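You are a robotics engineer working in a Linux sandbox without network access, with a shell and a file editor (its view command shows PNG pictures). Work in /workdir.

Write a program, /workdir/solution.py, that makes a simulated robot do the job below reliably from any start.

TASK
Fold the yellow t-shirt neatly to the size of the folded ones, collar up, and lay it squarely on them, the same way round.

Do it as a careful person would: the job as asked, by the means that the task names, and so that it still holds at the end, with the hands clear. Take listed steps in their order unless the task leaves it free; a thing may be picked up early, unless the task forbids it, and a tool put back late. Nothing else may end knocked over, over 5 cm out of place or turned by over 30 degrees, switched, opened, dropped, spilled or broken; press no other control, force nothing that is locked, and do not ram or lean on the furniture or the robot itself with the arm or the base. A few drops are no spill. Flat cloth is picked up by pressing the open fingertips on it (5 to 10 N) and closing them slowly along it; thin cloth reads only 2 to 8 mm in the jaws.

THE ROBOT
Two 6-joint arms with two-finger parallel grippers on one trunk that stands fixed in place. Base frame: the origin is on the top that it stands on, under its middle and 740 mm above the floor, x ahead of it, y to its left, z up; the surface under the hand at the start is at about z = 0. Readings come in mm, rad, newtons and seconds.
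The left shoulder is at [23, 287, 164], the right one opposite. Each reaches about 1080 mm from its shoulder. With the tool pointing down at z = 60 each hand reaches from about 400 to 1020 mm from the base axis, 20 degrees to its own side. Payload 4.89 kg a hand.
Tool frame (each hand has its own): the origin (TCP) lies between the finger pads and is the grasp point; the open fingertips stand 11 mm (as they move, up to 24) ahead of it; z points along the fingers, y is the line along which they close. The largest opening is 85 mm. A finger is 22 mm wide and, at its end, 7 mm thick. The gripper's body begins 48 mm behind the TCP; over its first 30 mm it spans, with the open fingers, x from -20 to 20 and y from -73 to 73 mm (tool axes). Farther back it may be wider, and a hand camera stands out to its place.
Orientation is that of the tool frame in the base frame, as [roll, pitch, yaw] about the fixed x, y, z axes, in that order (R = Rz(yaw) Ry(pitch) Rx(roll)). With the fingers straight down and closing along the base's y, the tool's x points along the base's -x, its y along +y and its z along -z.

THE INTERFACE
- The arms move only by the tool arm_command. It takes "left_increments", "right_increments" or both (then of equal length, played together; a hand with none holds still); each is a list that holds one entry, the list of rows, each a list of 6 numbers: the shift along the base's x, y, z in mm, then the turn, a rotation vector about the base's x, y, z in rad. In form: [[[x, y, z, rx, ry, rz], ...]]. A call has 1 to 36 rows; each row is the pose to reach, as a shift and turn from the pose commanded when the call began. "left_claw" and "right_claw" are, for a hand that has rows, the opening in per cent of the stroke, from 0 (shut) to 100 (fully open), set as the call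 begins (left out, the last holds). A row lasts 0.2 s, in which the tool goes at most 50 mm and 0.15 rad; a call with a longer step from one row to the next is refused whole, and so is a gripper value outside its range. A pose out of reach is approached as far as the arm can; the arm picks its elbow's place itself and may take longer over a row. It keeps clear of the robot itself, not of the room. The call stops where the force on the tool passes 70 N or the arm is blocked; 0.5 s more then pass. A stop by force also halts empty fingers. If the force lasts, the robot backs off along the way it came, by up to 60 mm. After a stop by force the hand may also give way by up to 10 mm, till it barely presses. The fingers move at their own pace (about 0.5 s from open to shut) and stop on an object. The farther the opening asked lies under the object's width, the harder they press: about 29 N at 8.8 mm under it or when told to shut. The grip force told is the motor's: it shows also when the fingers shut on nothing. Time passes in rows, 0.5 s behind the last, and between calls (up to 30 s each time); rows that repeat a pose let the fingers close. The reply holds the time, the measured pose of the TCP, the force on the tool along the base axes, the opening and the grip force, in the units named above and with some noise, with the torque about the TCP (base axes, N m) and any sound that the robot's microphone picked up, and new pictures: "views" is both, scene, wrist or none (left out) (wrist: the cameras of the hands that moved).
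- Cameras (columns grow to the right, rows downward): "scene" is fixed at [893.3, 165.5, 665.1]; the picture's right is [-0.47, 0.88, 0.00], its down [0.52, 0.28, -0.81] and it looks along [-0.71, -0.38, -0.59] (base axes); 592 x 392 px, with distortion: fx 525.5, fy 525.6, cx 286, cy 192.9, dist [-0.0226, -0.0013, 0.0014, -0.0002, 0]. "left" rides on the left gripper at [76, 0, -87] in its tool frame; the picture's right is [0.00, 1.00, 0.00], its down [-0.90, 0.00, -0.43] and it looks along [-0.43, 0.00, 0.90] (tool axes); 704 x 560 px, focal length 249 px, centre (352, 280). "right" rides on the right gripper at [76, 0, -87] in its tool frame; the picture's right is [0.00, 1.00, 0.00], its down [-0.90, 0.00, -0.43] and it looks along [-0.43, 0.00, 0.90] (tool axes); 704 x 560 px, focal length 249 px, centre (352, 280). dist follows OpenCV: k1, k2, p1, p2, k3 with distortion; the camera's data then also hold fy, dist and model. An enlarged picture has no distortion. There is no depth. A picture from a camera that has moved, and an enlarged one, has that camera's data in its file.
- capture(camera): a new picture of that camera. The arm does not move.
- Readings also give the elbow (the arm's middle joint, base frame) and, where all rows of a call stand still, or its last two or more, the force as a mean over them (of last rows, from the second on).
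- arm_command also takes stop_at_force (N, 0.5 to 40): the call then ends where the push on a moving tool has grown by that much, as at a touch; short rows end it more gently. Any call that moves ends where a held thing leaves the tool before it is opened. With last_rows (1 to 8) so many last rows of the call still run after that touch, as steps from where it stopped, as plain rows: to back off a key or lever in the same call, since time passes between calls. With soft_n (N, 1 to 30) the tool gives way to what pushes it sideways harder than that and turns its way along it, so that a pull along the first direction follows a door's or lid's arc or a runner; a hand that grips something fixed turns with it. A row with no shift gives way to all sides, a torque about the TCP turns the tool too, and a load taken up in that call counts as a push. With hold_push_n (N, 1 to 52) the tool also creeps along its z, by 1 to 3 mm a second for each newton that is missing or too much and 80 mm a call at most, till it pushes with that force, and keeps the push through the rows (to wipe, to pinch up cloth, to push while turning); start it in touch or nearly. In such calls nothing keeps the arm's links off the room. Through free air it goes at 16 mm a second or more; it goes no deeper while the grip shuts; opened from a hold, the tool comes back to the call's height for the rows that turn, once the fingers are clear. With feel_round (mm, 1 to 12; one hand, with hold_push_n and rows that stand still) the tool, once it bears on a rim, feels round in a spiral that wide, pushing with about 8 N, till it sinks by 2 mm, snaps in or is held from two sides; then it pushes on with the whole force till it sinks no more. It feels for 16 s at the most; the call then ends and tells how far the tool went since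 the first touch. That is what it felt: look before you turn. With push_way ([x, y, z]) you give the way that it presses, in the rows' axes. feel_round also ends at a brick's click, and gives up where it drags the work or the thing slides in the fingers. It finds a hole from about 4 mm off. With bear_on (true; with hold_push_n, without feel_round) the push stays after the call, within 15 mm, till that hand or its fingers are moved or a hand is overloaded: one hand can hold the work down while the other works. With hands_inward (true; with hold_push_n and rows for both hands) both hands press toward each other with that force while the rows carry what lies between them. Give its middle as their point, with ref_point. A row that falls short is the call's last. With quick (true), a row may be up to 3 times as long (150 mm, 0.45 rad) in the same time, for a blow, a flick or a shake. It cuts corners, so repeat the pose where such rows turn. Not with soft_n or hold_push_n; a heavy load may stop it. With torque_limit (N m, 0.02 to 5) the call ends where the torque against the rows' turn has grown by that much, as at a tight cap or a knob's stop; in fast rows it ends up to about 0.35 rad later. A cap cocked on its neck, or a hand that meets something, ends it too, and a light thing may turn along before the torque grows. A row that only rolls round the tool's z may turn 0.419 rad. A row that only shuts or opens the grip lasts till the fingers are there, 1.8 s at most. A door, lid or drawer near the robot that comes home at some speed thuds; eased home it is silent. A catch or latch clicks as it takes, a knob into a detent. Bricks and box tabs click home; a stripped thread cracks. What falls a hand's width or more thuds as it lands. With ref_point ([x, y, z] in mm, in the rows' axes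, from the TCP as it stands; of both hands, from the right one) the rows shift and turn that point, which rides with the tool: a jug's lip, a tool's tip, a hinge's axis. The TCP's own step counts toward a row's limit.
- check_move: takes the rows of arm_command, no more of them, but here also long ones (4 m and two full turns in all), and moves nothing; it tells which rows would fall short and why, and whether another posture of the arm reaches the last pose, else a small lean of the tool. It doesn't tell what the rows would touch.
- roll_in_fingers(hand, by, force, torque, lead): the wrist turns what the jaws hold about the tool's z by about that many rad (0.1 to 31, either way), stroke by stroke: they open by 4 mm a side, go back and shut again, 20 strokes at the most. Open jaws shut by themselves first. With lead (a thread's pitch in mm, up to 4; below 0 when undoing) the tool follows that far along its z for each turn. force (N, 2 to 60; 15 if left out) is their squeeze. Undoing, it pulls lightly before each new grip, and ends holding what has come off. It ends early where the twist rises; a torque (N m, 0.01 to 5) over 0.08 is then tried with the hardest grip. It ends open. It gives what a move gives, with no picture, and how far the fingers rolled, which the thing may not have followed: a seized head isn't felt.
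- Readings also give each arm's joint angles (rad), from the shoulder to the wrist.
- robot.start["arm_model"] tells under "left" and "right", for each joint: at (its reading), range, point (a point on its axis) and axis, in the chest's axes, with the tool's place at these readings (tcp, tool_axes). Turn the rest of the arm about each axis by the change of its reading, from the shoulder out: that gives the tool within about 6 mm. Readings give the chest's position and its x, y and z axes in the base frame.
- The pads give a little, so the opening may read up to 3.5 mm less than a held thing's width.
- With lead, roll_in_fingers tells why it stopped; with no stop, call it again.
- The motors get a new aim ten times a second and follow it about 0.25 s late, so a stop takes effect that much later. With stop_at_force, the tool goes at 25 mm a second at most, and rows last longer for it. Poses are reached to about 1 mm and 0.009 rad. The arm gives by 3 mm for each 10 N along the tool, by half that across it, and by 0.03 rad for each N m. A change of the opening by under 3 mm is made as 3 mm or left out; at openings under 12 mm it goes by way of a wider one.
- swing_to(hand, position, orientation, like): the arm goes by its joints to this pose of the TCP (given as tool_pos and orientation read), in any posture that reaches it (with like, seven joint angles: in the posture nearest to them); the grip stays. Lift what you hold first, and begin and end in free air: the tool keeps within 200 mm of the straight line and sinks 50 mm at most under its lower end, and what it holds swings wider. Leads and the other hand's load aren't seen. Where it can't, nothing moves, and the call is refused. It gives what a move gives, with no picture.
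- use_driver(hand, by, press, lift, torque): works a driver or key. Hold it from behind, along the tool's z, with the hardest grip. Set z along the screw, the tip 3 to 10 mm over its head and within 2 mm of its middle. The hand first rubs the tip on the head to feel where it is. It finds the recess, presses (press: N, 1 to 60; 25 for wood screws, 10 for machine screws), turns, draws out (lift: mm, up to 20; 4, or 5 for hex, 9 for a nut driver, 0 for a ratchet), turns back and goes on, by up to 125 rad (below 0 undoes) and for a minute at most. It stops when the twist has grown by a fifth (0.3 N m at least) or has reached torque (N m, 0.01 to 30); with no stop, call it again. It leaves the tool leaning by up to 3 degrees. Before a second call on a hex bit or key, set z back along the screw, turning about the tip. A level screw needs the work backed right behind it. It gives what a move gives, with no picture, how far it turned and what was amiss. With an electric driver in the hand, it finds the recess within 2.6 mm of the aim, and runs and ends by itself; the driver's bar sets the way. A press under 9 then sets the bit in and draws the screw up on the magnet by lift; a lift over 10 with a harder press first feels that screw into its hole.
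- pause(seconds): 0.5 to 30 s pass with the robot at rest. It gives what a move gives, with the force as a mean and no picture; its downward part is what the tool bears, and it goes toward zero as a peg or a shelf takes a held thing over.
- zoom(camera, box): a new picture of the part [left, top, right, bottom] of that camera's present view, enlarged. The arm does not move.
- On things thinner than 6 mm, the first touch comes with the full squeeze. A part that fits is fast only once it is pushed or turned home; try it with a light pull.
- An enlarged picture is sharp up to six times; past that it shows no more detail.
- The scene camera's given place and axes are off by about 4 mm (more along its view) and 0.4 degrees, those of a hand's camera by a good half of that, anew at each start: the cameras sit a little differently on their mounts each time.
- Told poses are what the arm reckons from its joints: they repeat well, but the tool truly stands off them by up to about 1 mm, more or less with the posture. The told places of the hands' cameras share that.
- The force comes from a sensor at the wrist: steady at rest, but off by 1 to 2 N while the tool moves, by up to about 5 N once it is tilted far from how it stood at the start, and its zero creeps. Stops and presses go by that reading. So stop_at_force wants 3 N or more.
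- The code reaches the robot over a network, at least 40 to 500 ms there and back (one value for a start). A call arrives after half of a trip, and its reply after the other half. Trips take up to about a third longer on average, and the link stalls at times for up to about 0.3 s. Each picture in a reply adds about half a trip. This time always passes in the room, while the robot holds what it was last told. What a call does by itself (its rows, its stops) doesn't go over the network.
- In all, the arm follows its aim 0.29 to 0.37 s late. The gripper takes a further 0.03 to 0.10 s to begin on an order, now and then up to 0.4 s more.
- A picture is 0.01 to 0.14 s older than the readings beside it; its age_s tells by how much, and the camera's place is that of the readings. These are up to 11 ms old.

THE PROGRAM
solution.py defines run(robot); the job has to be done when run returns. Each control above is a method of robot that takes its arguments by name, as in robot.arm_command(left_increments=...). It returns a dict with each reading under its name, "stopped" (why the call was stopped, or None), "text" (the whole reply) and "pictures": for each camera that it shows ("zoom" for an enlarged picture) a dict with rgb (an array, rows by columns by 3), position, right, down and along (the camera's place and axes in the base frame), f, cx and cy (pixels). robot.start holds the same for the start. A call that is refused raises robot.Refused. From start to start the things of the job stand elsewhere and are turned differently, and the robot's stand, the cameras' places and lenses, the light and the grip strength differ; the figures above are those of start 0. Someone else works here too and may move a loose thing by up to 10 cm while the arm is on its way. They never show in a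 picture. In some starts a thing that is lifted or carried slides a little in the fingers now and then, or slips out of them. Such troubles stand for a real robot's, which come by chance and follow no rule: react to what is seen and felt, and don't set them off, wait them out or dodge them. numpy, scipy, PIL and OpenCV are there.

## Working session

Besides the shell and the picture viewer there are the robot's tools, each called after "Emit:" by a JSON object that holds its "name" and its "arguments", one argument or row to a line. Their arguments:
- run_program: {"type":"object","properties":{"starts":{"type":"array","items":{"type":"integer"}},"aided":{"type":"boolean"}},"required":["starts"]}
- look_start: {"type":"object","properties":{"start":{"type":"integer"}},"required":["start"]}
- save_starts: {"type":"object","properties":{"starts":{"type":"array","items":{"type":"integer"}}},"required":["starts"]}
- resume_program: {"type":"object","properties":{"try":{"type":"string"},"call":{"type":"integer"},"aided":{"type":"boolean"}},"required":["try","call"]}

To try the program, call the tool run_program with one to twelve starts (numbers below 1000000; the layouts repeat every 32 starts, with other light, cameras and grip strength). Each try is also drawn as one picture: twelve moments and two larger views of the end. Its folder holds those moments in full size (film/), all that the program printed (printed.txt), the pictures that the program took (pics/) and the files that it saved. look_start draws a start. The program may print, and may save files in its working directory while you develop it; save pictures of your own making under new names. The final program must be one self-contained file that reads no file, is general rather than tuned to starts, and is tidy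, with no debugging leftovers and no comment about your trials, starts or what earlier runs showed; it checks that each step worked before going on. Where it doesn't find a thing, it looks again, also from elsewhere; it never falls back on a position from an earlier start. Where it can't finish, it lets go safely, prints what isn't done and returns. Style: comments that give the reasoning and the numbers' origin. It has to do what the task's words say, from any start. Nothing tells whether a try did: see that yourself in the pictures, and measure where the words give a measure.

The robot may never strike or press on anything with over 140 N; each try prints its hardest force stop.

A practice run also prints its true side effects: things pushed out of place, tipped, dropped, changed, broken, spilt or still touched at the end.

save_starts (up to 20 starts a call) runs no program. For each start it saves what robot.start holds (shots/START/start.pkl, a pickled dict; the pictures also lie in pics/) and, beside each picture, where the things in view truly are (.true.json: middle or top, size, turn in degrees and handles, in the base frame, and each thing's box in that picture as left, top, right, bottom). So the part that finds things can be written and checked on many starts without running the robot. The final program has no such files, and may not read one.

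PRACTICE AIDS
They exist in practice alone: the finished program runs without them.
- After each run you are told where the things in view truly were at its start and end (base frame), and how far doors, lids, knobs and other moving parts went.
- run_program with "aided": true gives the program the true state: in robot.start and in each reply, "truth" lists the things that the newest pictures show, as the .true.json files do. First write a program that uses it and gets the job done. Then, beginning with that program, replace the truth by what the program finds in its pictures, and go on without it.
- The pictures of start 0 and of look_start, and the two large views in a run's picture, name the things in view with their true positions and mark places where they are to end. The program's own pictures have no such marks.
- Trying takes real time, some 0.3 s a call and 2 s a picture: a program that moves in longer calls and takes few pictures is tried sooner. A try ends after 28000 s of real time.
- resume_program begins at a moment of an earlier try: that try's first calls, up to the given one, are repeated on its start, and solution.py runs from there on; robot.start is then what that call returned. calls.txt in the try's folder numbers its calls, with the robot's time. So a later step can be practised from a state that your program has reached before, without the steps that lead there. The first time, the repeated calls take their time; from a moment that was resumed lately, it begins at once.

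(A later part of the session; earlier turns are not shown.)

View /workdir/tmp/a.png

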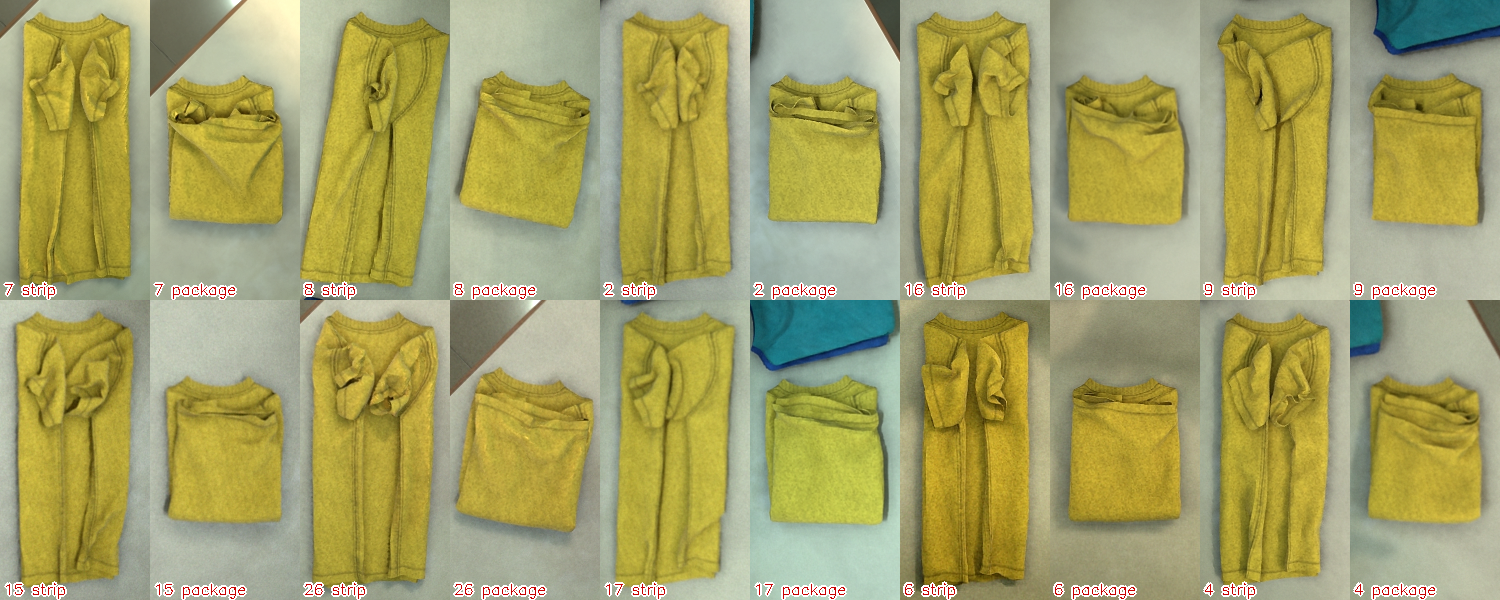

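```bash
cd /workdir; wc -l src/*.py dev/*.py; cat src/p0_head.py src/p1_arm.py
```

```text
    63 src/p0_head.py
   427 src/p1_arm.py
   243 src/p2_see.py
   128 src/p3_room.py
   528 src/p4_job.py
     9 dev/build.py
    18 dev/carry.py
    14 dev/col.py
     5 dev/dbg.py
    50 dev/dev2.py
    25 dev/devlib.py
    13 dev/e2.py
    27 dev/e3.py
    38 dev/e4.py
   118 dev/e5.py
    17 dev/e6.py
    21 dev/e7.py
    35 dev/e8.py
    92 dev/fake.py
    29 dev/fake0.py
    21 dev/fake5.py
    43 dev/feas.py
    24 dev/feas2.py
    60 dev/feas3.py
    22 dev/goals.py
     7 dev/guard.py
    26 dev/hang.py
    39 dev/kin.py
    28 dev/land2.py
    19 dev/landed.py
    26 dev/layouts.py
    14 dev/leans.py
    55 dev/lib0.py
     7 dev/m1.py
    11 dev/m2.py
    20 dev/mont.py
    11 dev/op1.py
     8 dev/ov2.py
    16 dev/overview.py
    18 dev/reach.py
    17 dev/res.py
    14 dev/scenes.py
    14 dev/shift.py
    18 dev/sides.py
    16 dev/stage.py
    18 dev/t_collar.py
    11 dev/t_fit.py
    13 dev/t_flat.py
    10 dev/t_heap.py
    20 dev/t_heap2.py
    14 dev/t_pile.py
    24 dev/t_probe.py
    13 dev/t_probe2.py
    16 dev/t_rim.py
     7 dev/t_room.py
    30 dev/t_stereo.py
    16 dev/t_stereo2.py
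     2 dev/tune.py
    32 dev/util.py
    25 dev/why.py
  2705 total
"""Fold the yellow t-shirt and lay it on the pile of folded ones."""
import heapq
import itertools

import cv2
import numpy as np
from scipy import ndimage
from scipy.spatial.transform import Rotation, Slerp

HANDS = ("left", "right")
UP = np.array([0.0, 0.0, 1.0])


class Trouble(Exception):
    """A step did not work; the shirt has to be put down and looked at afresh."""


def other_than(hand):
    return HANDS[1 - HANDS.index(hand)]


def unit(v):
    v = np.asarray(v, float)
    return v / max(np.linalg.norm(v), 1e-9)


def heading(v):
    return np.arctan2(v[1], v[0])


def direction(angle):
    return np.array([np.cos(angle), np.sin(angle)])


def across(v):
    """The plane vector turned a quarter turn to the left."""
    return np.array([-v[1], v[0]])


def wrap(angle, period=2 * np.pi):
    return (angle + period / 2) % period - period / 2


def cheapest(trials, patience=25):
    """Each trial yields ever more exact costs, the last with a result, or else gives up. Only the
    one that looks cheapest so far is worked on, since exact costs take long to find."""
    queue = [(-np.inf, number, None) for number in range(len(trials))]
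    while queue and patience:
        _, number, result = heapq.heappop(queue)
        if result is not None:
            return result
        cost, result = next(trials[number], (None, None))
        if cost is None:
            patience -= 1
        elif cost < np.inf:
            heapq.heappush(queue, (cost, number, result))
    return None


def at(xy, z):
    return np.array([xy[0], xy[1], z], float)


# ---------------------------------------------------------------- the arms

# Shut fingertips stand 24 mm ahead of the TCP. Every place in this program is that of the
# fingertips, so that the tool can lean without moving the cloth that it holds.
TIP = 24.0
FINGERS_DOWN = np.diag([-1.0, 1.0, -1.0])
# Link lengths and sideways offsets in mm, read off arm_model.
UPPER_ARM, FOREARM, WRIST_LINK, TOOL_LINK = 425.0, 392.0, 100.0, 242.0
SHOULDER_OFFSET, ELBOW_OFFSET, WRIST_OFFSET = 138.0, 7.0, 134.0
# The robot's own mast as balls (x, y, z, radius): foot, bracket, and the pole that leans back.
MAST = np.array([[0, 0, 20, 55], [58, 0, 105, 35], [0, 0, 105, 42], [-60, 0, 105, 42]]
                + [[-0.215 * (z - 110), 0, z, 34] for z in range(150, 800, 45)], float)
CLEARANCE = 12.0  # kept between a link and anything else, on top of the rounded-up radii
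LEAST_GAP = 5.0  # what will do in a tight spot
OWN_MARGIN = 28.0  # the robot itself stops a hand so far short of its own shoulder
LEANS = np.array([[0.0, 0.0]] + [np.radians(size) * direction(turn)
                                 for size in (8, 16, 24, 32, 40, 50, 62)
                                 for turn in np.arange(12) * np.pi / 6])


def tool_axes(yaw, leans):
    """Tool frames for fingers down, turned by yaw and then leant by level rotation vectors."""
    leans = np.atleast_2d(leans)
    lean = Rotation.from_rotvec(np.c_[leans, np.zeros(len(leans))])
    return (lean * Rotation.from_rotvec(yaw * UP)).as_matrix() @ FINGERS_DOWN


class Arm:
    """The links of one arm as a chain of balls, for any number of tool poses at once."""

    # Link, the places of its balls along it, and their radius (housings rounded up).
    LINKS = (("base", (0, 0.5), 70), ("shoulder", (0, 0.5, 1), 63),
             ("upper", (0.15, 0.3, 0.45, 0.6, 0.75, 0.9), 52), ("elbow", (0, 0.5, 1), 62),
             ("fore", (0.15, 0.3, 0.45, 0.6, 0.75, 0.9), 46), ("wrist1", (0, 0.5, 1), 46),
             ("wrist2", (0, 0.5), 46), ("tool", (0, 0.33, 0.67, 1), 44),
             ("camera", (1,), 28), ("jaws", (0, 1), 30), ("fingers", (0, 1), 20))
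    NAMES = np.array([name for name, places, _ in LINKS for _ in places])
    RADII = np.array([radius for _, places, radius in LINKS for _ in places], float)
    ROOT = np.isin(NAMES, ("base", "shoulder", "upper"))
    HAND = np.isin(NAMES, ("tool", "camera", "jaws", "fingers"))
    # The robot keeps the other arm farther from the large links than from the small ones.
    GUARDED = RADII + np.select([HAND, NAMES == "wrist2", np.isin(NAMES, ("fore", "wrist1"))], [-2, 1, 13], 26)

    def __init__(self, hand, start):
        self.mirror = 1.0 if hand == "right" else -1.0
        self.base = np.array(start["arm_model"][hand]["point"][0]) + start["chest position"]

    def balls(self, tip, axes, yaw=None):
        """Ball centres for each pose, and how far (mm) the pose is inside the arm's range.
        The yaw, where it is given, tells which way round the last joint got there."""
        z = axes[:, :, 2]
        tcp = tip - TIP * z
        wrist3 = tcp - TOOL_LINK * z
        out = wrist3 - self.base
        radius = np.hypot(out[:, 0], out[:, 1])
        swing = np.arctan2(out[:, 1], out[:, 0]) - self.mirror * np.arcsin(
            WRIST_OFFSET / np.maximum(radius, WRIST_OFFSET))
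        ahead = np.stack([np.cos(swing), np.sin(swing), 0 * swing], 1)
        inward = self.mirror * np.cross(UP, ahead)
        link = self.mirror * np.cross(z, inward)
        link /= np.maximum(np.linalg.norm(link, axis=1, keepdims=True), 1e-6)
        wrist2 = wrist3 - WRIST_LINK * link
        wrist1 = wrist2 - (WRIST_OFFSET - ELBOW_OFFSET) * inward
        far, high = ((wrist1 - self.base) * ahead).sum(1), wrist1[:, 2] - self.base[2]
        span = np.maximum(np.hypot(far, high), 1.0)
        rise = np.arctan2(high, far) + np.arccos(np.clip(
            (UPPER_ARM ** 2 + span ** 2 - FOREARM ** 2) / (2 * UPPER_ARM * span), -1, 1))
        elbow = self.base + UPPER_ARM * (np.cos(rise)[:, None] * ahead + np.sin(rise)[:, None] * UP)
        base = np.broadcast_to(self.base, tcp.shape)
        jaw, finger = 42 * axes[:, :, 1], 14 * axes[:, :, 1]
        ends = {"base": (base - 130 * UP, base), "shoulder": (base, base + 150 * inward),
                "upper": (base + SHOULDER_OFFSET * inward, elbow + SHOULDER_OFFSET * inward),
                "elbow": (elbow + 150 * inward, elbow), "fore": (elbow, wrist1),
                "wrist1": (wrist1 - 15 * inward, wrist2), "wrist2": (wrist2 - 15 * link, wrist3),
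                "tool": (wrist3 - 15 * z, tcp - 100 * z),
                "camera": (tcp, tcp + 76 * axes[:, :, 0] - 92 * z),
                "jaws": (tcp - 55 * z - jaw, tcp - 55 * z + jaw),
                "fingers": (tcp - finger, tcp + finger)}
        centres = np.stack([ends[name][0] + place * (ends[name][1] - ends[name][0])
                            for name, places, _ in self.LINKS for place in places], 1)
        # The last joint turns 175 degrees either way from where the camera faces the wrist.
        twist = np.arctan2((axes[:, :, 1] * link).sum(1), -(axes[:, :, 0] * link).sum(1))
        if yaw is not None:
            twist = swing - yaw + wrap(twist - swing + yaw)
        room = np.min([UPPER_ARM + FOREARM + LEAST_GAP - 1 - span, span - 130, radius - WRIST_OFFSET - 25,
                       300 * (np.radians(170) - np.abs(twist))], 0)
        return centres, room

    def clearance(self, tip, axes, yaw, walls, others):
        """Least gap (mm) of each pose to the walls, the table, the mast, itself and the other arm."""
        centres, room = self.balls(tip, axes, yaw)
        moving = centres[:, self.NAMES != "base"]
        radii = self.RADII[self.NAMES != "base", None]
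        gaps = [room, (moving[:, :, :2] - radii - walls[0]).min((1, 2)),
                (walls[1] - radii - moving[:, :, :2]).min((1, 2))]
        raised = ~np.isin(self.NAMES, ("base", "fingers"))
        gaps.append((centres[:, raised, 2] - self.RADII[raised]).min(1))
        gaps.append(ball_gap(centres, self.RADII, MAST[None, :, :3], MAST[:, 3]))
        if others is not None:
            gaps.append(ball_gap(centres, self.GUARDED, others, self.GUARDED))
        for outer, inner, keep in ((self.HAND | (self.NAMES == "wrist2"), self.ROOT, OWN_MARGIN),
                                   (self.HAND, self.NAMES == "fore", 0)):
            gaps.append(ball_gap(centres[:, outer], self.RADII[outer],
                                 centres[:, inner], self.RADII[inner]) - keep)
        return np.min(gaps, 0)


def ball_gap(a, radii_a, b, radii_b):
    """Least gap between two sets of balls, for each pose."""
    squares = (a * a).sum(2)[:, :, None] + (b * b).sum(2)[:, None] - 2 * a @ b.transpose(0, 2, 1)
    return (np.sqrt(np.maximum(squares, 0)) - radii_a[:, None] - radii_b).min((1, 2))


class Pose:
    """Where the fingertips are to be. Unless a lean is given, the planner picks the one nearest to
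    the wish that clears the room; "level" keeps both fingertips at one height, as a pinch needs."""

    def __init__(self, tip, yaw, lean=None, wish=(0.0, 0.0)):
        self.tip, self.yaw, self.lean = np.asarray(tip, float), float(yaw), lean
        self.wish = np.asarray(wish, float)

    def leans(self):
        if self.lean is None:
            return np.r_[[self.wish], LEANS]
        if isinstance(self.lean, str):
            return self.wish + np.radians(np.arange(-40, 41, 4))[:, None] * across(direction(self.yaw))
        return np.atleast_2d(self.lean)

    def leaning(self, lean):
        """The pose with its lean settled. The corner of a leaning fingertip stands lower."""
        lift = 9 * np.sin(np.linalg.norm(lean)) if isinstance(self.lean, str) else 0
        return Pose(self.tip + lift * UP, self.yaw, lean, self.wish)

    def axes(self):
        return tool_axes(self.yaw, self.lean)[0]


def parked(hand):
    """Ahead of the hand's own shoulder, high enough to be out of the other hand's way."""
    return Pose((450, 340 if hand == "left" else -340, 330), 0)


def between(a, b, k, together):
    """The poses a share k of the way from a to b. Hands that carry something together swing
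    round each other as they turn."""
    tips = {hand: a[hand].tip + k * (b[hand].tip - a[hand].tip) for hand in a}
    if together and len(a) == 2:
        turn = (b["left"].yaw - a["left"].yaw) * UP
        first, last = (ends["left"].tip - ends["right"].tip for ends in (a, b))
        half = (Rotation.from_rotvec(k * turn).apply((1 - k) * first)
                + Rotation.from_rotvec((k - 1) * turn).apply(k * last)) / 2
        middle = (tips["left"] + tips["right"]) / 2
        tips = {"left": middle + half, "right": middle - half}
    return {hand: Pose(tips[hand], a[hand].yaw + k * (b[hand].yaw - a[hand].yaw),
                       wish=a[hand].wish + k * (b[hand].wish - a[hand].wish)) for hand in a}


def resampled(way, counts, ramp=1):
    """Tips, tool frames and yaws along a way, with each leg cut into so many even steps. The pace
    rises and falls over `ramp` steps."""
    steps = np.convolve(np.pad(np.arange(sum(counts) + 1), ramp - 1, "edge"), np.ones(ramp) / ramp, "valid")
    marks = np.interp(steps, np.r_[0, np.cumsum(counts)], range(len(way)))
    values = np.array([np.r_[pose.tip, pose.yaw] for pose in way])
    values = np.stack([np.interp(marks, range(len(way)), column) for column in values.T], 1)
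    turns = Slerp(range(len(way)), Rotation.from_matrix([pose.axes() for pose in way]))
    return values[:, :3], turns(marks).as_matrix(), values[:, 3]


def crossed(ways):
    """Whether the left hand ever gets more than 25 degrees round to the right of the right one."""
    return len(ways) == 2 and any(unit(a.tip - b.tip)[1] < -0.42
                                  for a, b in zip(ways["left"], ways["right"]))


class Plan:
    """Ways with their leans chosen and points put between, and the least gap (mm) along them."""

    def __init__(self, ways, given, gap):
        self.ways, self.given, self.gap = ways, given, gap
        strain = max(np.linalg.norm(p.lean - p.wish) for way in ways.values() for p in way[1:])
        self.cost = strain + 0.1 * max(CLEARANCE + 4 - gap, 0)

    def part(self, first, last=None):
        """The stretch that leads to the given points number `first` to `last`, counted from 0."""
        begin, end = self.given[first], self.given[-1 if last is None else last + 1]
        return {hand: way[begin + 1:end + 1] for hand, way in self.ways.items()}


class Planner:
    """Chooses the tool's lean along a way so that no link meets a wall or the other arm."""

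    def __init__(self, start, walls):
        self.arms = {hand: Arm(hand, start) for hand in HANDS}
        self.walls, self.known = walls, {}

    def balls(self, hand, pose):
        return self.arms[hand].balls(pose.tip[None], pose.axes()[None])[0]

    def gaps(self, hand, pose, others=None):
        leans = pose.leans()
        tips = np.tile(pose.tip, (len(leans), 1))
        return self.arms[hand].clearance(tips, tool_axes(pose.yaw, leans), pose.yaw, self.walls, others)

    def _lean_along(self, hand, poses, others):
        """Dynamic programming over the way: little lean, changing slowly, always clear."""
        total, last, back, gaps = None, None, [], []
        for pose, balls in zip(poses, others):
            leans = pose.leans()
            gaps.append(self.gaps(hand, pose, balls))
            cost = np.linalg.norm(leans - pose.wish, axis=1)
            cost += 0.3 * np.maximum(CLEARANCE + 6 - gaps[-1], 0)
            if total is None:
                total = cost
            else:
                step = total + 8 * (((leans - pose.wish)[:, None] - last) ** 2).sum(2)
                back.append(step.argmin(1))
                total = cost + step.min(1)
            last = leans - pose.wish
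        picks = [int(total.argmin())]
        for table in reversed(back):
            picks.insert(0, int(table[picks[0]]))
        chosen = [p.leaning(p.leans()[i]) for p, i in zip(poses, picks)]
        return chosen, [g[i] for g, i in zip(gaps, picks)]

    def _postures(self, hand, pose):
        """The easiest postures for a pose rounded to 16 mm and 15 degrees: costs and balls."""
        cell, turn = np.round(pose.tip / 16), round(pose.yaw / (np.pi / 12)) % 12
        key = (hand, *cell, turn, pose.lean is None)
            leans = Pose(pose.tip, turn * np.pi / 12, pose.lean).leans()
            axes = np.concatenate([tool_axes(t * np.pi / 12, leans) for t in (turn, turn + 12)])
            tips = np.tile(16 * cell, (len(axes), 1))
            gaps = self.arms[hand].clearance(tips, axes, None, self.walls, None)
            costs = np.tile(np.linalg.norm(leans, axis=1), 2) + 0.05 * np.maximum(20 - gaps, 0)
            best = np.argsort(costs)[:24]
            self.known[key] = costs[best], self.arms[hand].balls(tips[best], axes[best])[0]

    def awkwardness(self, options, limit):
        """A quick guess at the cost of the best of these two-handed ways, about the lean in rad
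        that it needs, for sifting many places. Anything past the limit counts as the limit."""
        for ways in options:
            worst = 0.0
            for left, right in zip(ways["left"][::-1], ways["right"][::-1]):
                costs, balls = self._postures("right", right)
                least = limit
                for cost, own in zip(*self._postures("left", left)):
                    if max(cost, costs[0], worst) >= least:
                        break
                    gaps = ball_gap(balls, Arm.GUARDED, own[None], Arm.GUARDED)
                    least = min(least, (np.maximum(cost, costs) + 0.05 * np.maximum(20 - gaps, 0)).min())
                worst = max(worst, least)
                if worst >= limit:
                    break
            limit = worst
        return limit

    def best_plan(self, options, together=()):
        """The easiest of these ways, with each gripper either way round; None if none is clear.
        The hands begin at the first poses, and one that has no way stays parked."""
        tries = []
        for ways in options:
            turned = {hand: self._either_way(hand, way) for hand, way in ways.items()}
            for picks in itertools.product(*turned.values()):
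                tries.append((sum(guess for guess, _ in picks), dict(zip(ways, (w for _, w in picks)))))
        best = None
        for _, ways in sorted(tries, key=lambda entry: entry[0])[:6]:
            plan = self.plan({h: ways[h][:1] + ways[h] if h in ways else [parked(h).leaning(np.zeros(2))]
                              for h in HANDS}, together)
            if plan.gap >= LEAST_GAP and (best is None or plan.cost < best.cost):
                best = plan
            if best and best.cost < 0.45:
                break
        return best

    def _either_way(self, hand, way):
        """The way with the gripper turned by each half turn that its last joint allows."""
        middle, found = (-0.5 if hand == "left" else 0.5), []
        for turn in np.pi * np.arange(-3, 4):
            twist = max(abs(p.yaw + turn - middle) for p in way)
            if twist < 3.3:
                poses = [Pose(p.tip, p.yaw + turn, p.lean, p.wish) for p in way]
                gap = min(self.gaps(hand, p).max() for p in poses)
                if gap >= LEAST_GAP:
                    found.append((twist + 0.1 * max(20 - gap, 0), poses))
        return found

    def plan(self, ways, together=(), fineness=1):
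        """ways: for each hand a list of poses, all of one length, or one pose for a hand at rest.
        together: the numbers of the points to which both hands carry something."""
        moving = [hand for hand in ways if len(ways[hand]) > 1]
        dense, given = {hand: [ways[hand][0]] for hand in moving}, [0]
        for i in range(len(ways[moving[0]]) - 1):
            a, b = ({hand: ways[hand][i + step] for hand in moving} for step in (0, 1))
            # Steps short enough not to jump an obstacle, or the gap in the last joint's range.
            count = int(np.ceil(max(max(fineness * np.linalg.norm(b[h].tip - a[h].tip) / 95,
                                        fineness * abs(b[h].yaw - a[h].yaw) / 0.36, 1) for h in moving)))
            for poses in [between(a, b, k / count, i in together) for k in range(1, count)] + [b]:
                for hand in moving:
                    dense[hand].append(poses[hand])
            given.append(given[-1] + count)
        resting = {hand: self.balls(hand, ways[hand][0]) for hand in ways if hand not in moving}
        plan = self._settle(dense, given, resting, moving)
        if len(moving) > 1 and plan.gap < CLEARANCE:
            plan = min(plan, self._settle(dense, given, resting, moving[::-1]), key=lambda p: p.cost)
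        if fineness == 1 and -12 < plan.gap < LEAST_GAP + 3:
            plan = min(plan, self.plan(ways, together, 2.5), key=lambda p: p.cost)
        return plan

    def _settle(self, dense, given, resting, order):
        """With two hands on the move, each gives way to the other in turn."""
        balls = {hand: [resting.get(hand)] * (given[-1] + 1) for hand in HANDS}
        chosen, gaps = dict.fromkeys(dense), {}
        for turn, hand in enumerate(order * len(order)):
            chosen[hand], gaps[hand] = self._lean_along(hand, dense[hand], balls[other_than(hand)])
            balls[hand] = [self.balls(hand, pose) for pose in chosen[hand]]
            if turn == 1 and min(min(g) for g in gaps.values()) >= CLEARANCE + 6:
                break
        # The verdict takes in the poses halfway between, where a quick change of lean may cut a corner.
        tracks = {hand: resampled(way, [2] * given[-1]) for hand, way in chosen.items()}
        balls = {**resting, **{hand: self.arms[hand].balls(*track)[0] for hand, track in tracks.items()}}
        gaps = np.min([self.arms[hand].clearance(*track, self.walls, balls[other_than(hand)])
                       for hand, track in tracks.items()], 0)
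        # A way may begin in a tight spot, as long as it gets no tighter and soon leaves it.
        gaps[1:5] += max(CLEARANCE - gaps[0], 0)
        return Plan(chosen, given, gaps[1:].min())


class Hands:
    """Moves the arms along planned ways and keeps the newest readings."""

    def __init__(self, robot, walls):
        self.robot, self.reply = robot, robot.start
        self.planner = Planner(robot.start, walls)

    def pose(self, hand):
        axes = Rotation.from_euler("xyz", self.reply[hand + "_orientation"]).as_matrix()
        z = axes[:, 2]
        pivot = np.cross(-UP, z)
        lean = unit(pivot) * np.arctan2(np.linalg.norm(pivot), -z[2])
        y = Rotation.from_rotvec(-lean).apply(axes[:, 1])
        # The first and the last joint tell how many whole turns belong to the yaw.
        joints = self.reply[hand + "_joint angles"]
        rough = self.planner.arms[hand].mirror * (joints[0] - joints[-1])
        yaw = rough + wrap(heading(y) - np.pi / 2 - rough)
        return Pose(self.reply[hand + "_tool_pos"] + TIP * z, yaw, lean[:2], lean[:2])

    def holds(self, hand):
        """Shut on nothing the jaws read 0.0 mm, on cloth 0.8 to 9 mm."""
        return 0.3 < self.reply[hand + "_opening"] < 16

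    def plan(self, ways):
        return self.planner.plan({h: [self.pose(h)] + list(ways.get(h, [])) for h in HANDS})

    def command(self, rows, opening=None, **options):
        for hand in rows:
            options[hand + "_increments"] = [np.asarray(rows[hand]).tolist()]
            if opening is not None:
                options[hand + "_claw"] = min(opening / 0.85, 100.0)
        try:
            self.reply = self.robot.arm_command(**options)
        except self.robot.Refused as why:
            # A call may be broken off halfway, so the arms' places have to be read again.
            self.reply = self.robot.pause(seconds=0.5)
            return str(why)
        return self.reply["stopped"]

    def move(self, ways, step=48.0, ramp=1, opening=None, **options):
        """Follow the ways at `step` mm a row. Returns why the robot stopped short, or None."""
        plan = self.plan(ways)
        if plan.gap < 0:
            plan = self.plan({hand: [Pose(p.tip, p.yaw, None, p.wish) for p in way]
                              for hand, way in ways.items()})
        if plan.gap < 0:
            raise Trouble("the arms have no room for a move")
        counts = 1
        for way in plan.ways.values():
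            shifts = np.linalg.norm(np.diff([pose.tip for pose in way], axis=0), axis=1)
            frames = Rotation.from_matrix([pose.axes() for pose in way])
            turns = (frames[1:] * frames[:-1].inv()).magnitude()
            counts = np.max(np.broadcast_arrays(counts, shifts / step, turns / 0.14,
                                                (shifts + TIP * turns) / 49), 0)
        tracks = {hand: resampled(way, np.ceil(counts).astype(int), ramp) for hand, way in plan.ways.items()}
        for first in range(0, int(np.ceil(counts).sum()) + ramp - 1, 36):
            rows, ends = {}, {}
            for hand, track in tracks.items():
                tips, axes, _ = (values[first:first + 37] for values in track)
                tcps = tips - TIP * axes[:, :, 2]
                rows[hand] = np.c_[tcps[1:] - tcps[0], Rotation.from_matrix(axes[1:] @ axes[0].T).as_rotvec()]
                ends[hand] = tips[-1]
            stopped = self.command(rows, opening, **options)
            if stopped or any(np.linalg.norm(self.pose(hand).tip - tip) > 20 for hand, tip in ends.items()):
                return stopped or "an arm fell short"
        return None

    def travel(self, goals):
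        """Take both empty hands up from the table and to poses: at once if there is room, or else
        one after the other by way of their own sides."""
        now = {hand: self.pose(hand) for hand in HANDS}
        if all(np.linalg.norm(now[hand].tip - goals[hand].tip) < 5 for hand in HANDS):
            return
        routes = []
        for rise in (110, 50):
            ups = {hand: Pose(at(p.tip, max(p.tip[2], min(p.tip[2] + rise, 200))), p.yaw)
                   for hand, p in now.items()}
            outs = {hand: Pose((max(p.tip[0], 340), *p.tip[1:]), p.yaw) for hand, p in ups.items()}
            routes.append({hand: [ups[hand], goals[hand]] for hand in HANDS})
            routes.append({hand: [ups[hand], outs[hand], goals[hand]] for hand in HANDS})
            for first, second in (HANDS, HANDS[::-1]):
                leave = {hand: [outs[hand], Pose(parked(hand).tip, now[hand].yaw)] for hand in HANDS}
                routes.append({first: [ups[first], *leave[first], *[parked(first)] * 2, goals[first]],
                               second: [ups[second]] * 3 + leave[second] + [goals[second]]})
        best = None
        for ways in routes:
            plan = self.plan(ways)
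            if best is None or (plan.gap < LEAST_GAP, plan.cost) < (best.gap < LEAST_GAP, best.cost):
                best = plan
            if best.gap >= CLEARANCE and best.cost < 1:
                break
        stopped = self.move(best.part(0), opening=40)
        if stopped:
            raise Trouble(f"a move went wrong: {stopped}")

    def stay(self, hands, rows=1, opening=None, **options):
        return self.command({hand: np.zeros((rows, 6)) for hand in hands}, opening, **options)
```

```bash
cd /workdir; cat src/p2_see.py
```

```text
# ---------------------------------------------------------------- seeing

CELL = 2.0  # mm for each pixel of a top view
CORNER = np.array([-120.0, -900.0])  # the top view covers all of the table that a hand can reach
GRID = CORNER + CELL * np.stack(np.meshgrid(np.arange(460), np.arange(900), indexing="ij"), -1)


def project(picture, points):
    """Pixels of points in the base frame; NaN for those that the camera cannot show."""
    rays = np.asarray(points, float) - picture["position"]
    depth = rays @ picture["along"]
    depth = np.where(depth > 1, depth, np.nan)
    x, y = rays @ picture["right"] / depth, rays @ picture["down"] / depth
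    if picture.get("dist") is not None:
        k1, k2, p1, p2, k3 = picture["dist"]
        r2 = np.where(x * x + y * y < 1.5, x * x + y * y, np.nan)
        gain = 1 + r2 * (k1 + r2 * (k2 + r2 * k3))
        x, y = (x * gain + 2 * p1 * x * y + p2 * (r2 + 2 * x * x),
                y * gain + 2 * p2 * x * y + p1 * (r2 + 2 * y * y))
    return np.stack([picture["cx"] + picture["f"] * x,
                     picture["cy"] + picture.get("fy", picture["f"]) * y], -1)


def top_view(picture, height, rows=None, box=...):
    """The picture's first rows as seen straight from above, true to scale at this height, and
    where that view is valid."""
    pixels = project(picture, np.insert(GRID[box], 2, height, axis=-1))
    pixels = np.nan_to_num(pixels, nan=-9.0).astype(np.float32)
    rgb = cv2.GaussianBlur(np.asarray(picture["rgb"], np.float32)[:rows], (0, 0), 0.7)
    seen = (pixels >= 0).all(-1) & (pixels <= np.array(rgb.shape[1::-1]) - 1).all(-1)
    return cv2.remap(rgb, pixels[..., 0], pixels[..., 1], cv2.INTER_LINEAR), seen


def sample(image, points):
    cells = (np.asarray(points, float) - CORNER) / CELL
    flat = ndimage.map_coordinates(image, cells.reshape(-1, 2).T, order=1, mode="nearest")
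    return flat.reshape(cells.shape[:-1])


def largest(mask):
    labels, count = ndimage.label(ndimage.binary_opening(mask))
    if not count:
        return np.zeros_like(mask)
    return ndimage.binary_fill_holes(labels == np.bincount(labels[labels > 0]).argmax())


def yellow(rgb):
    """The shirt has under half as much blue as green, table tops 0.6 and more even in the shade.
    Brown wood is told apart by its red."""
    red, green, blue = np.moveaxis(rgb, -1, 0)
    return (blue < 0.57 * green - 2) & (green > 15) & (red < 1.45 * green) & (red > 0.85 * green)


def teal(rgb):
    """The folded shirt on top has hardly any red; the robot's blue caps have 0.6 of their green."""
    red, green, blue = np.moveaxis(rgb, -1, 0)
    return (red < 0.45 * green) & (green > 0.65 * blue) & (green > 10)


def printed(rgb):
    """The red and the blue of the print, which is on the shirt's front only."""
    red, green, blue = np.moveaxis(rgb, -1, 0)
    return (red > 1.8 * green + 5) | (blue > 1.3 * red + 5)


def relief(pictures, mask):
    """The cloth's height at each cell of a mask: that at which two pictures of it, taken from
    different places, show the same grain."""
    box = ndimage.find_objects(mask.astype(int))[0]
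    weight = ndimage.binary_erosion(mask)[box].astype(np.float32)

    def blur(image, size):
        return (cv2.GaussianBlur(image * weight, (0, 0), size)
                / np.maximum(cv2.GaussianBlur(weight, (0, 0), size), 1e-3))

    levels, likeness = np.arange(0, 80, 4.0), []
    for level in levels:
        lights = [np.log(top_view(picture, level, box=box)[0].sum(-1) + 5) for picture in pictures]
        a, b = (light - blur(light, 2.5) for light in lights)
        likeness.append(blur(a * b, 4) / np.sqrt(blur(a * a, 4) * blur(b * b, 4) + 1e-12))
    return levels[np.argmax(likeness, 0)][mask[box]]


def find_rim(views, axis, sign, beyond):
    """Where the table ends along an axis, or None: the nearest straight line farther out than
    `beyond` along which the pale top turns dark."""
    dark = looked = 0
    for rgb, seen in views:
        light = rgb.sum(-1)
        pale = seen & (rgb.min(-1) > 0.55 * rgb.max(-1))
        inner = ndimage.binary_erosion(pale, iterations=2)
        valid = ndimage.binary_erosion(seen, iterations=3)
        valid &= np.roll(inner, 5 * sign, axis) & np.roll(inner, 9 * sign, axis)
        valid &= ~ndimage.binary_dilation(seen & (rgb.min(-1) < 0.3 * rgb.max(-1)), iterations=2)
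        darkest = ndimage.minimum_filter1d(light, 3, axis)
        dark += (valid & (darkest < 0.72 * np.roll(light, 5 * sign, axis))).sum(1 - axis)
        looked += valid.sum(1 - axis)
    places = CORNER[axis] + CELL * np.arange(len(dark))
    found = places[(dark > 0.7 * looked) & (dark * CELL > 80) & (sign * places > beyond)]
    return sign * (sign * found).min() if len(found) else None


class Frame:
    """A place and direction on the table: v runs along `down`, u across it."""

    def __init__(self, origin, angle):
        self.origin, self.angle = np.asarray(origin, float), float(angle)
        self.down = direction(angle)
        self.side = across(self.down)

    def place(self, uv):
        return self.origin + np.asarray(uv, float) @ np.array([self.side, self.down])

    def local(self, xy):
        return (np.asarray(xy, float) - self.origin) @ np.array([self.side, self.down]).T


class Shape:
    """A silhouette on the table."""

    def __init__(self, mask, rgb=None):
        self.mask = mask
        if rgb is not None:
            self.print_area = (printed(rgb) & (ndimage.distance_transform_edt(mask) > 3)).sum() * CELL ** 2
        self.area = mask.sum() * CELL ** 2
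        self.points = GRID[mask]
        self.centre = self.points.mean(0)
        contours, _ = cv2.findContours(mask.astype(np.uint8), cv2.RETR_EXTERNAL, cv2.CHAIN_APPROX_NONE)
        self.outline = CORNER + CELL * max(contours, key=len)[:, 0, ::-1]
        inside, outside = ndimage.distance_transform_edt(mask), ndimage.distance_transform_edt(~mask)
        self.depth = ndimage.gaussian_filter(CELL * np.where(mask, inside - 0.5, 0.5 - outside), 0.8)

    def hull(self):
        """The silhouette with its bays filled, such as the one that the print makes at a fold."""
        corners = cv2.convexHull(np.argwhere(self.mask)[:, ::-1])
        return Shape(cv2.fillConvexPoly(np.zeros(self.mask.shape, np.uint8), corners, 1) > 0)

    def outward(self, points):
        """The outline's outward normal at or near these points."""
        slope = np.stack([sample(self.depth, points - step) - sample(self.depth, points + step)
                          for step in 4 * np.eye(2)], -1)
        return slope / np.maximum(np.linalg.norm(slope, axis=-1, keepdims=True), 1e-6)

    def tips(self):
        """The points of the outline that stand farther from the middle than their neighbours."""
        reach = ndimage.gaussian_filter1d(np.linalg.norm(self.outline - self.centre, axis=1), 2, mode="wrap")
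        return self.outline[reach == ndimage.maximum_filter1d(reach, 25, mode="wrap")]

    def nearest(self, point):
        """The outline's nearest point, and its inward normal averaged over a finger's width."""
        spot = self.outline[np.linalg.norm(self.outline - point, axis=1).argmin()]
        around = self.outline[np.linalg.norm(self.outline - spot, axis=1) < 15]
        return spot, -unit(self.outward(around).mean(0))

    def ends(self, frame, u=None, v=None):
        """Where the shape begins and ends on the line at this u, or at this v, in a frame."""
        local = frame.local(self.outline)
        axis, place = (0, u) if v is None else (1, v)
        hits = local[np.abs(local[:, axis] - place) < 2.5, 1 - axis]
        if not len(hits):
            raise Trouble("the shirt does not lie where it should")
        return np.array([hits.min(), hits.max()])


# Half the outline of the shirt lying flat, in mm: u across, v down from the neck points. It runs
# from the back of the neck over the shoulder, round the sleeve and down the side to the hem.
HALF_PATTERN = np.array([[0, 15], [20, 13], [38, 7], [51, 0], [62, 9], [142, 48], [246, 124],
                         [186, 203], [152, 187], [153, 405], [0, 405]], float)
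PATTERN = np.r_[HALF_PATTERN, HALF_PATTERN[-2::-1] * (-1, 1)]


def spaced(line, step):
    """Points at even steps along a line, and the normals to its right."""
    run = np.r_[0, np.cumsum(np.linalg.norm(np.diff(line, axis=0), axis=1))]
    marks = np.arange(step / 2, run[-1], step)
    points, ahead, behind = (np.stack([np.interp(marks + d, run, c) for c in line.T], 1)
                             for d in (0, 3, -3))
    along = ahead - behind
    return points, -across(along.T).T / np.linalg.norm(along, axis=1, keepdims=True)


EDGE_STEP = 7.0
EDGE, EDGE_NORMALS = spaced(PATTERN, EDGE_STEP)
# Any fold makes a straight edge too, so the straight sides and the hem count for less.
EDGE_WEIGHTS = np.where(EDGE[:, 1] > 230, 0.5, 1.0)


class Fit:
    """The pattern laid over a silhouette, and the parts of its edge that the outline follows."""

    def __init__(self, shape, frame):
        self.shape = shape
        for tolerance in (8.0, 5.0, 4.0, 4.0):
            self.frame = frame
            points = frame.place(EDGE)
            depth, outward = sample(shape.depth, points), shape.outward(points)
            facing = (outward * (frame.place(EDGE_NORMALS) - frame.origin)).sum(1)
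            self.match = np.exp(-(depth / tolerance) ** 2) * (facing > 0.85)
            # One Gauss-Newton step for shift and turn; the small diagonal holds what nothing fixes.
            centre = frame.place((0, 150))
            jacobian = np.c_[outward, (across((points - centre).T).T * outward).sum(1) / 200]
            weighted = jacobian.T * self.match
            step = np.linalg.solve(weighted @ jacobian + 0.5 * np.eye(3), weighted @ depth)
            angle = frame.angle + step[2] / 200
            frame = Frame(centre + step[:2] - 150 * direction(angle), angle)
        pattern = PATTERN.astype(np.float32)
        spots = self.frame.local(shape.points[::25])
        self.outside = shape.area * np.mean(
            [cv2.pointPolygonTest(pattern, tuple(spot), True) < -10 for spot in spots])
        self.score = EDGE_STEP * (self.match * EDGE_WEIGHTS).sum() - self.outside / 150


def fit_shirt(shape):
    """The best place for the pattern. Each pair of edge points that face the same way votes."""
    rim = shape.outline[::3]
    rim_normals, peaks = shape.outward(rim), []
    for angle in np.radians(np.arange(0, 360, 3)):
        frame = Frame((0, 0), angle)
        i, k = np.nonzero(frame.place(EDGE_NORMALS) @ rim_normals.T > 0.96)
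        cells = ((rim[k] - frame.place(EDGE[i] - (0, 150)) - shape.centre) / 5 + 50).astype(int)
        near = ((cells >= 0) & (cells < 100)).all(1)
        votes = np.bincount(cells[near] @ (100, 1), EDGE_WEIGHTS[i][near], 10000).reshape(100, 100)
        votes = cv2.GaussianBlur(votes, (0, 0), 0.8)
        cell = np.array(np.unravel_index(votes.argmax(), votes.shape))
        peaks.append((votes.max(), shape.centre + 5 * (cell - 49.5) - 150 * frame.down, angle))
    peaks.sort(key=lambda peak: -peak[0])
    return max((Fit(shape, Frame(*peak[1:])) for peak in peaks[:30]), key=lambda fit: fit.score)


def on_neck(shape, frame):
    """The frame moved so that the neckline, with its two points, lies where the pattern has it."""
    local = frame.local(shape.outline)
    us, best = np.arange(-68, 69, 2.0), (np.inf, 0, 0)
    tops = np.array([local[np.abs(local[:, 0] - u) < 1.5, 1].min(initial=999)
                     for u in np.arange(-108, 109, 2.0)])
    for first in range(41):
        offsets = tops[first:first + len(us)] - np.interp(np.abs(us), *HALF_PATTERN[:6].T)
        slant = np.polyval(np.polyfit(us, offsets, 1), us)
        best = min(best, ((offsets - slant).std(), 2 * first - 40, offsets.mean()))
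    misfit, u, v = best
    return Frame(frame.place((u, v)), frame.angle), misfit
```

```bash
cd /workdir; cat src/p3_room.py
```

```text
# ---------------------------------------------------------------- the room

PILE_TOP = 42.0  # two folded shirts of 21 mm
CLEAR_ROWS = 312  # below this row a hand camera sees its own fingers
LOOK_BOX = [162, 10, 542, CLEAR_ROWS]  # from LOOK_HEIGHT it shows 650 by 700 mm of the table
LOOK_HEIGHT, LOOK_LEAN, CAMERA_BEHIND = 500.0, (0.0, 0.1), 64.0
POSTS = np.array([[0, 0, 65], [60, 420, 85], [60, -420, 85]])  # the mast's and the arms' feet


class Pile:
    """The top folded shirt. Its frame begins at the collar end and runs to the folded edge."""

    def __init__(self, shape):
        self.centre, size, angle = cv2.minAreaRect(shape.outline.astype(np.float32))
        self.centre = np.array(self.centre)
        # The colour test loses about 3 mm all round, where the edge curves into shadow.
        self.width, self.length = min(size) + 6, max(size) + 6
        angle = np.radians(angle) + np.pi / 2 * (size[1] > size[0])
        # Of the collar end only the two neck points reach the rectangle.
        v = (shape.points - self.centre) @ direction(angle)
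        angle += np.pi * ((v > max(size) / 2 - 14).sum() < (v < 14 - max(size) / 2).sum())
        self.frame = Frame(self.centre - self.length / 2 * direction(angle), angle)

    def distance(self, points):
        local = np.abs(self.frame.local(points) - (0, self.length / 2))
        return (local - (self.width / 2, self.length / 2)).max(-1)


class Room:
    """The table's bounds (least and greatest x, y), the walls, and the pile."""

    def __init__(self, start):
        # Until a rim is seen, only the room that the robot itself takes up counts as free.
        self.table = np.array([[-220.0, -520.0], [650.0, 520.0]])
        self.walls = self.table.copy()
        self.pile = None
        self.measure([start["pictures"][hand] for hand in HANDS])

    def measure(self, pictures, open_ends=False):
        """Find the rims. With open_ends the pictures cover both ends, so no rim means none near."""
        views = [top_view(picture, 0, CLEAR_ROWS) for picture in pictures]
        front = find_rim(views, 0, 1, 300)
        if front:
            self.table[1, 0] = front
            # The hands start as far out as 650 mm, so a nearer rim can have no wall behind it.
            self.walls[1, 0] = front if front > 650 else 2000
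        views = [(rgb, seen & (GRID[..., 0] < self.table[1, 0] - 6)) for rgb, seen in views]
        for end, sign in enumerate((-1, 1)):
            side = find_rim(views, 1, sign, 480)
            if side or open_ends:
                self.table[end, 1] = self.walls[end, 1] = side or 900 * sign

    @staticmethod
    def from_posts(points):
        return (np.linalg.norm(points[:, None] - POSTS[:, :2], axis=2) - POSTS[:, 2]).min(1)

    def free(self, points):
        """How far (mm) each point is inside the free part of the table."""
        return np.min([(points - self.table[0]).min(1), (self.table[1] - points).min(1),
                       self.from_posts(points), self.pile.distance(points) - 35], 0)

    def places(self, outline, angles, overlap=0.0):
        """Frames in which an outline lies on free table, well out from the robot."""
        rim, _ = spaced(np.r_[outline, outline[:1]], 20)
        for angle in angles:
            turned = Frame((0, 0), angle).place(np.r_[rim, outline])
            x = min(self.table[1, 0] - 6 - turned[:, 0].max(), 400 - turned[:, 0].mean())
            for y in np.arange(-300, 301, 25) - turned[:, 1].mean():
                if self.free(turned + (x, y)).min() >= -overlap:
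                    yield Frame((x, y), angle)


class Eyes:
    """Takes pictures from straight above, with the other hand out of the way."""

    def __init__(self, hands, room):
        self.hands, self.room = hands, room

    def over(self, xy):
        """The pose with the camera above a place, or as near to that as the room allows."""
        tip = np.clip((xy[0] + CAMERA_BEHIND, xy[1]), self.room.walls[0] + 110, self.room.walls[1] - 110)
        return Pose((max(tip[0], 260), tip[1], LOOK_HEIGHT), 0, wish=LOOK_LEAN)

    def search(self, colour):
        """Roughly where the largest patch of a colour is, looking from several places."""
        for x, spread in ((370, 230), (300, 380), (420, 130)):
            self.hands.travel({"left": self.over((x, spread)), "right": self.over((x, -spread))})
            pictures = [self.hands.robot.capture(camera=hand)["pictures"][hand] for hand in HANDS]
            self.room.measure(pictures, open_ends=True)
            self.hands.planner.known.clear()
            views = [top_view(picture, 25, CLEAR_ROWS) for picture in pictures]
            mask = max((largest(colour(rgb) & seen & self._on_table()) for rgb, seen in views), key=np.sum)
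            if mask.sum() * CELL ** 2 > 8000:
                return GRID[mask].mean(0)
        raise Trouble("a shirt is nowhere to be seen")

    def _on_table(self):
        return ((GRID > self.room.table[0]) & (GRID < self.room.table[1] + 30)).all(-1)

    def _picture(self, hand, xy):
        other = other_than(hand)
        self.hands.travel({hand: self.over(xy), other: parked(other)})
        return self.hands.robot.zoom(camera=hand, box=LOOK_BOX)["pictures"]["zoom"]

    def heights(self, shape):
        """The heights of a shape's points. One camera takes both views, so its errors cancel."""
        hand = "left" if shape.centre[1] > 0 else "right"
        return relief([self._picture(hand, shape.centre + (0, y)) for y in (-80, 80)], shape.mask)

    def look(self, centre, colour, height):
        """The whole silhouette of the thing of this colour, expected near centre."""
        for _ in range(4):
            if centre is None:
                centre = self.search(colour)
            rgb, seen = top_view(self._picture("left" if centre[1] > 0 else "right", centre), height)
            mask = largest(colour(rgb) & seen & self._on_table())
            if mask.sum() * CELL ** 2 < 8000:
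                centre = None
                continue
            shape = Shape(mask, rgb)
            cut_off = (ndimage.binary_dilation(mask, iterations=2) & ~seen).any()
            # Seen aslant, a raised edge would seem to lie farther out than it does.
            if not cut_off and np.linalg.norm(shape.centre - centre) < 110:
                return shape
            centre = (shape.outline.min(0) + shape.outline.max(0)) / 2
        raise Trouble("a shirt cannot be seen whole")
```

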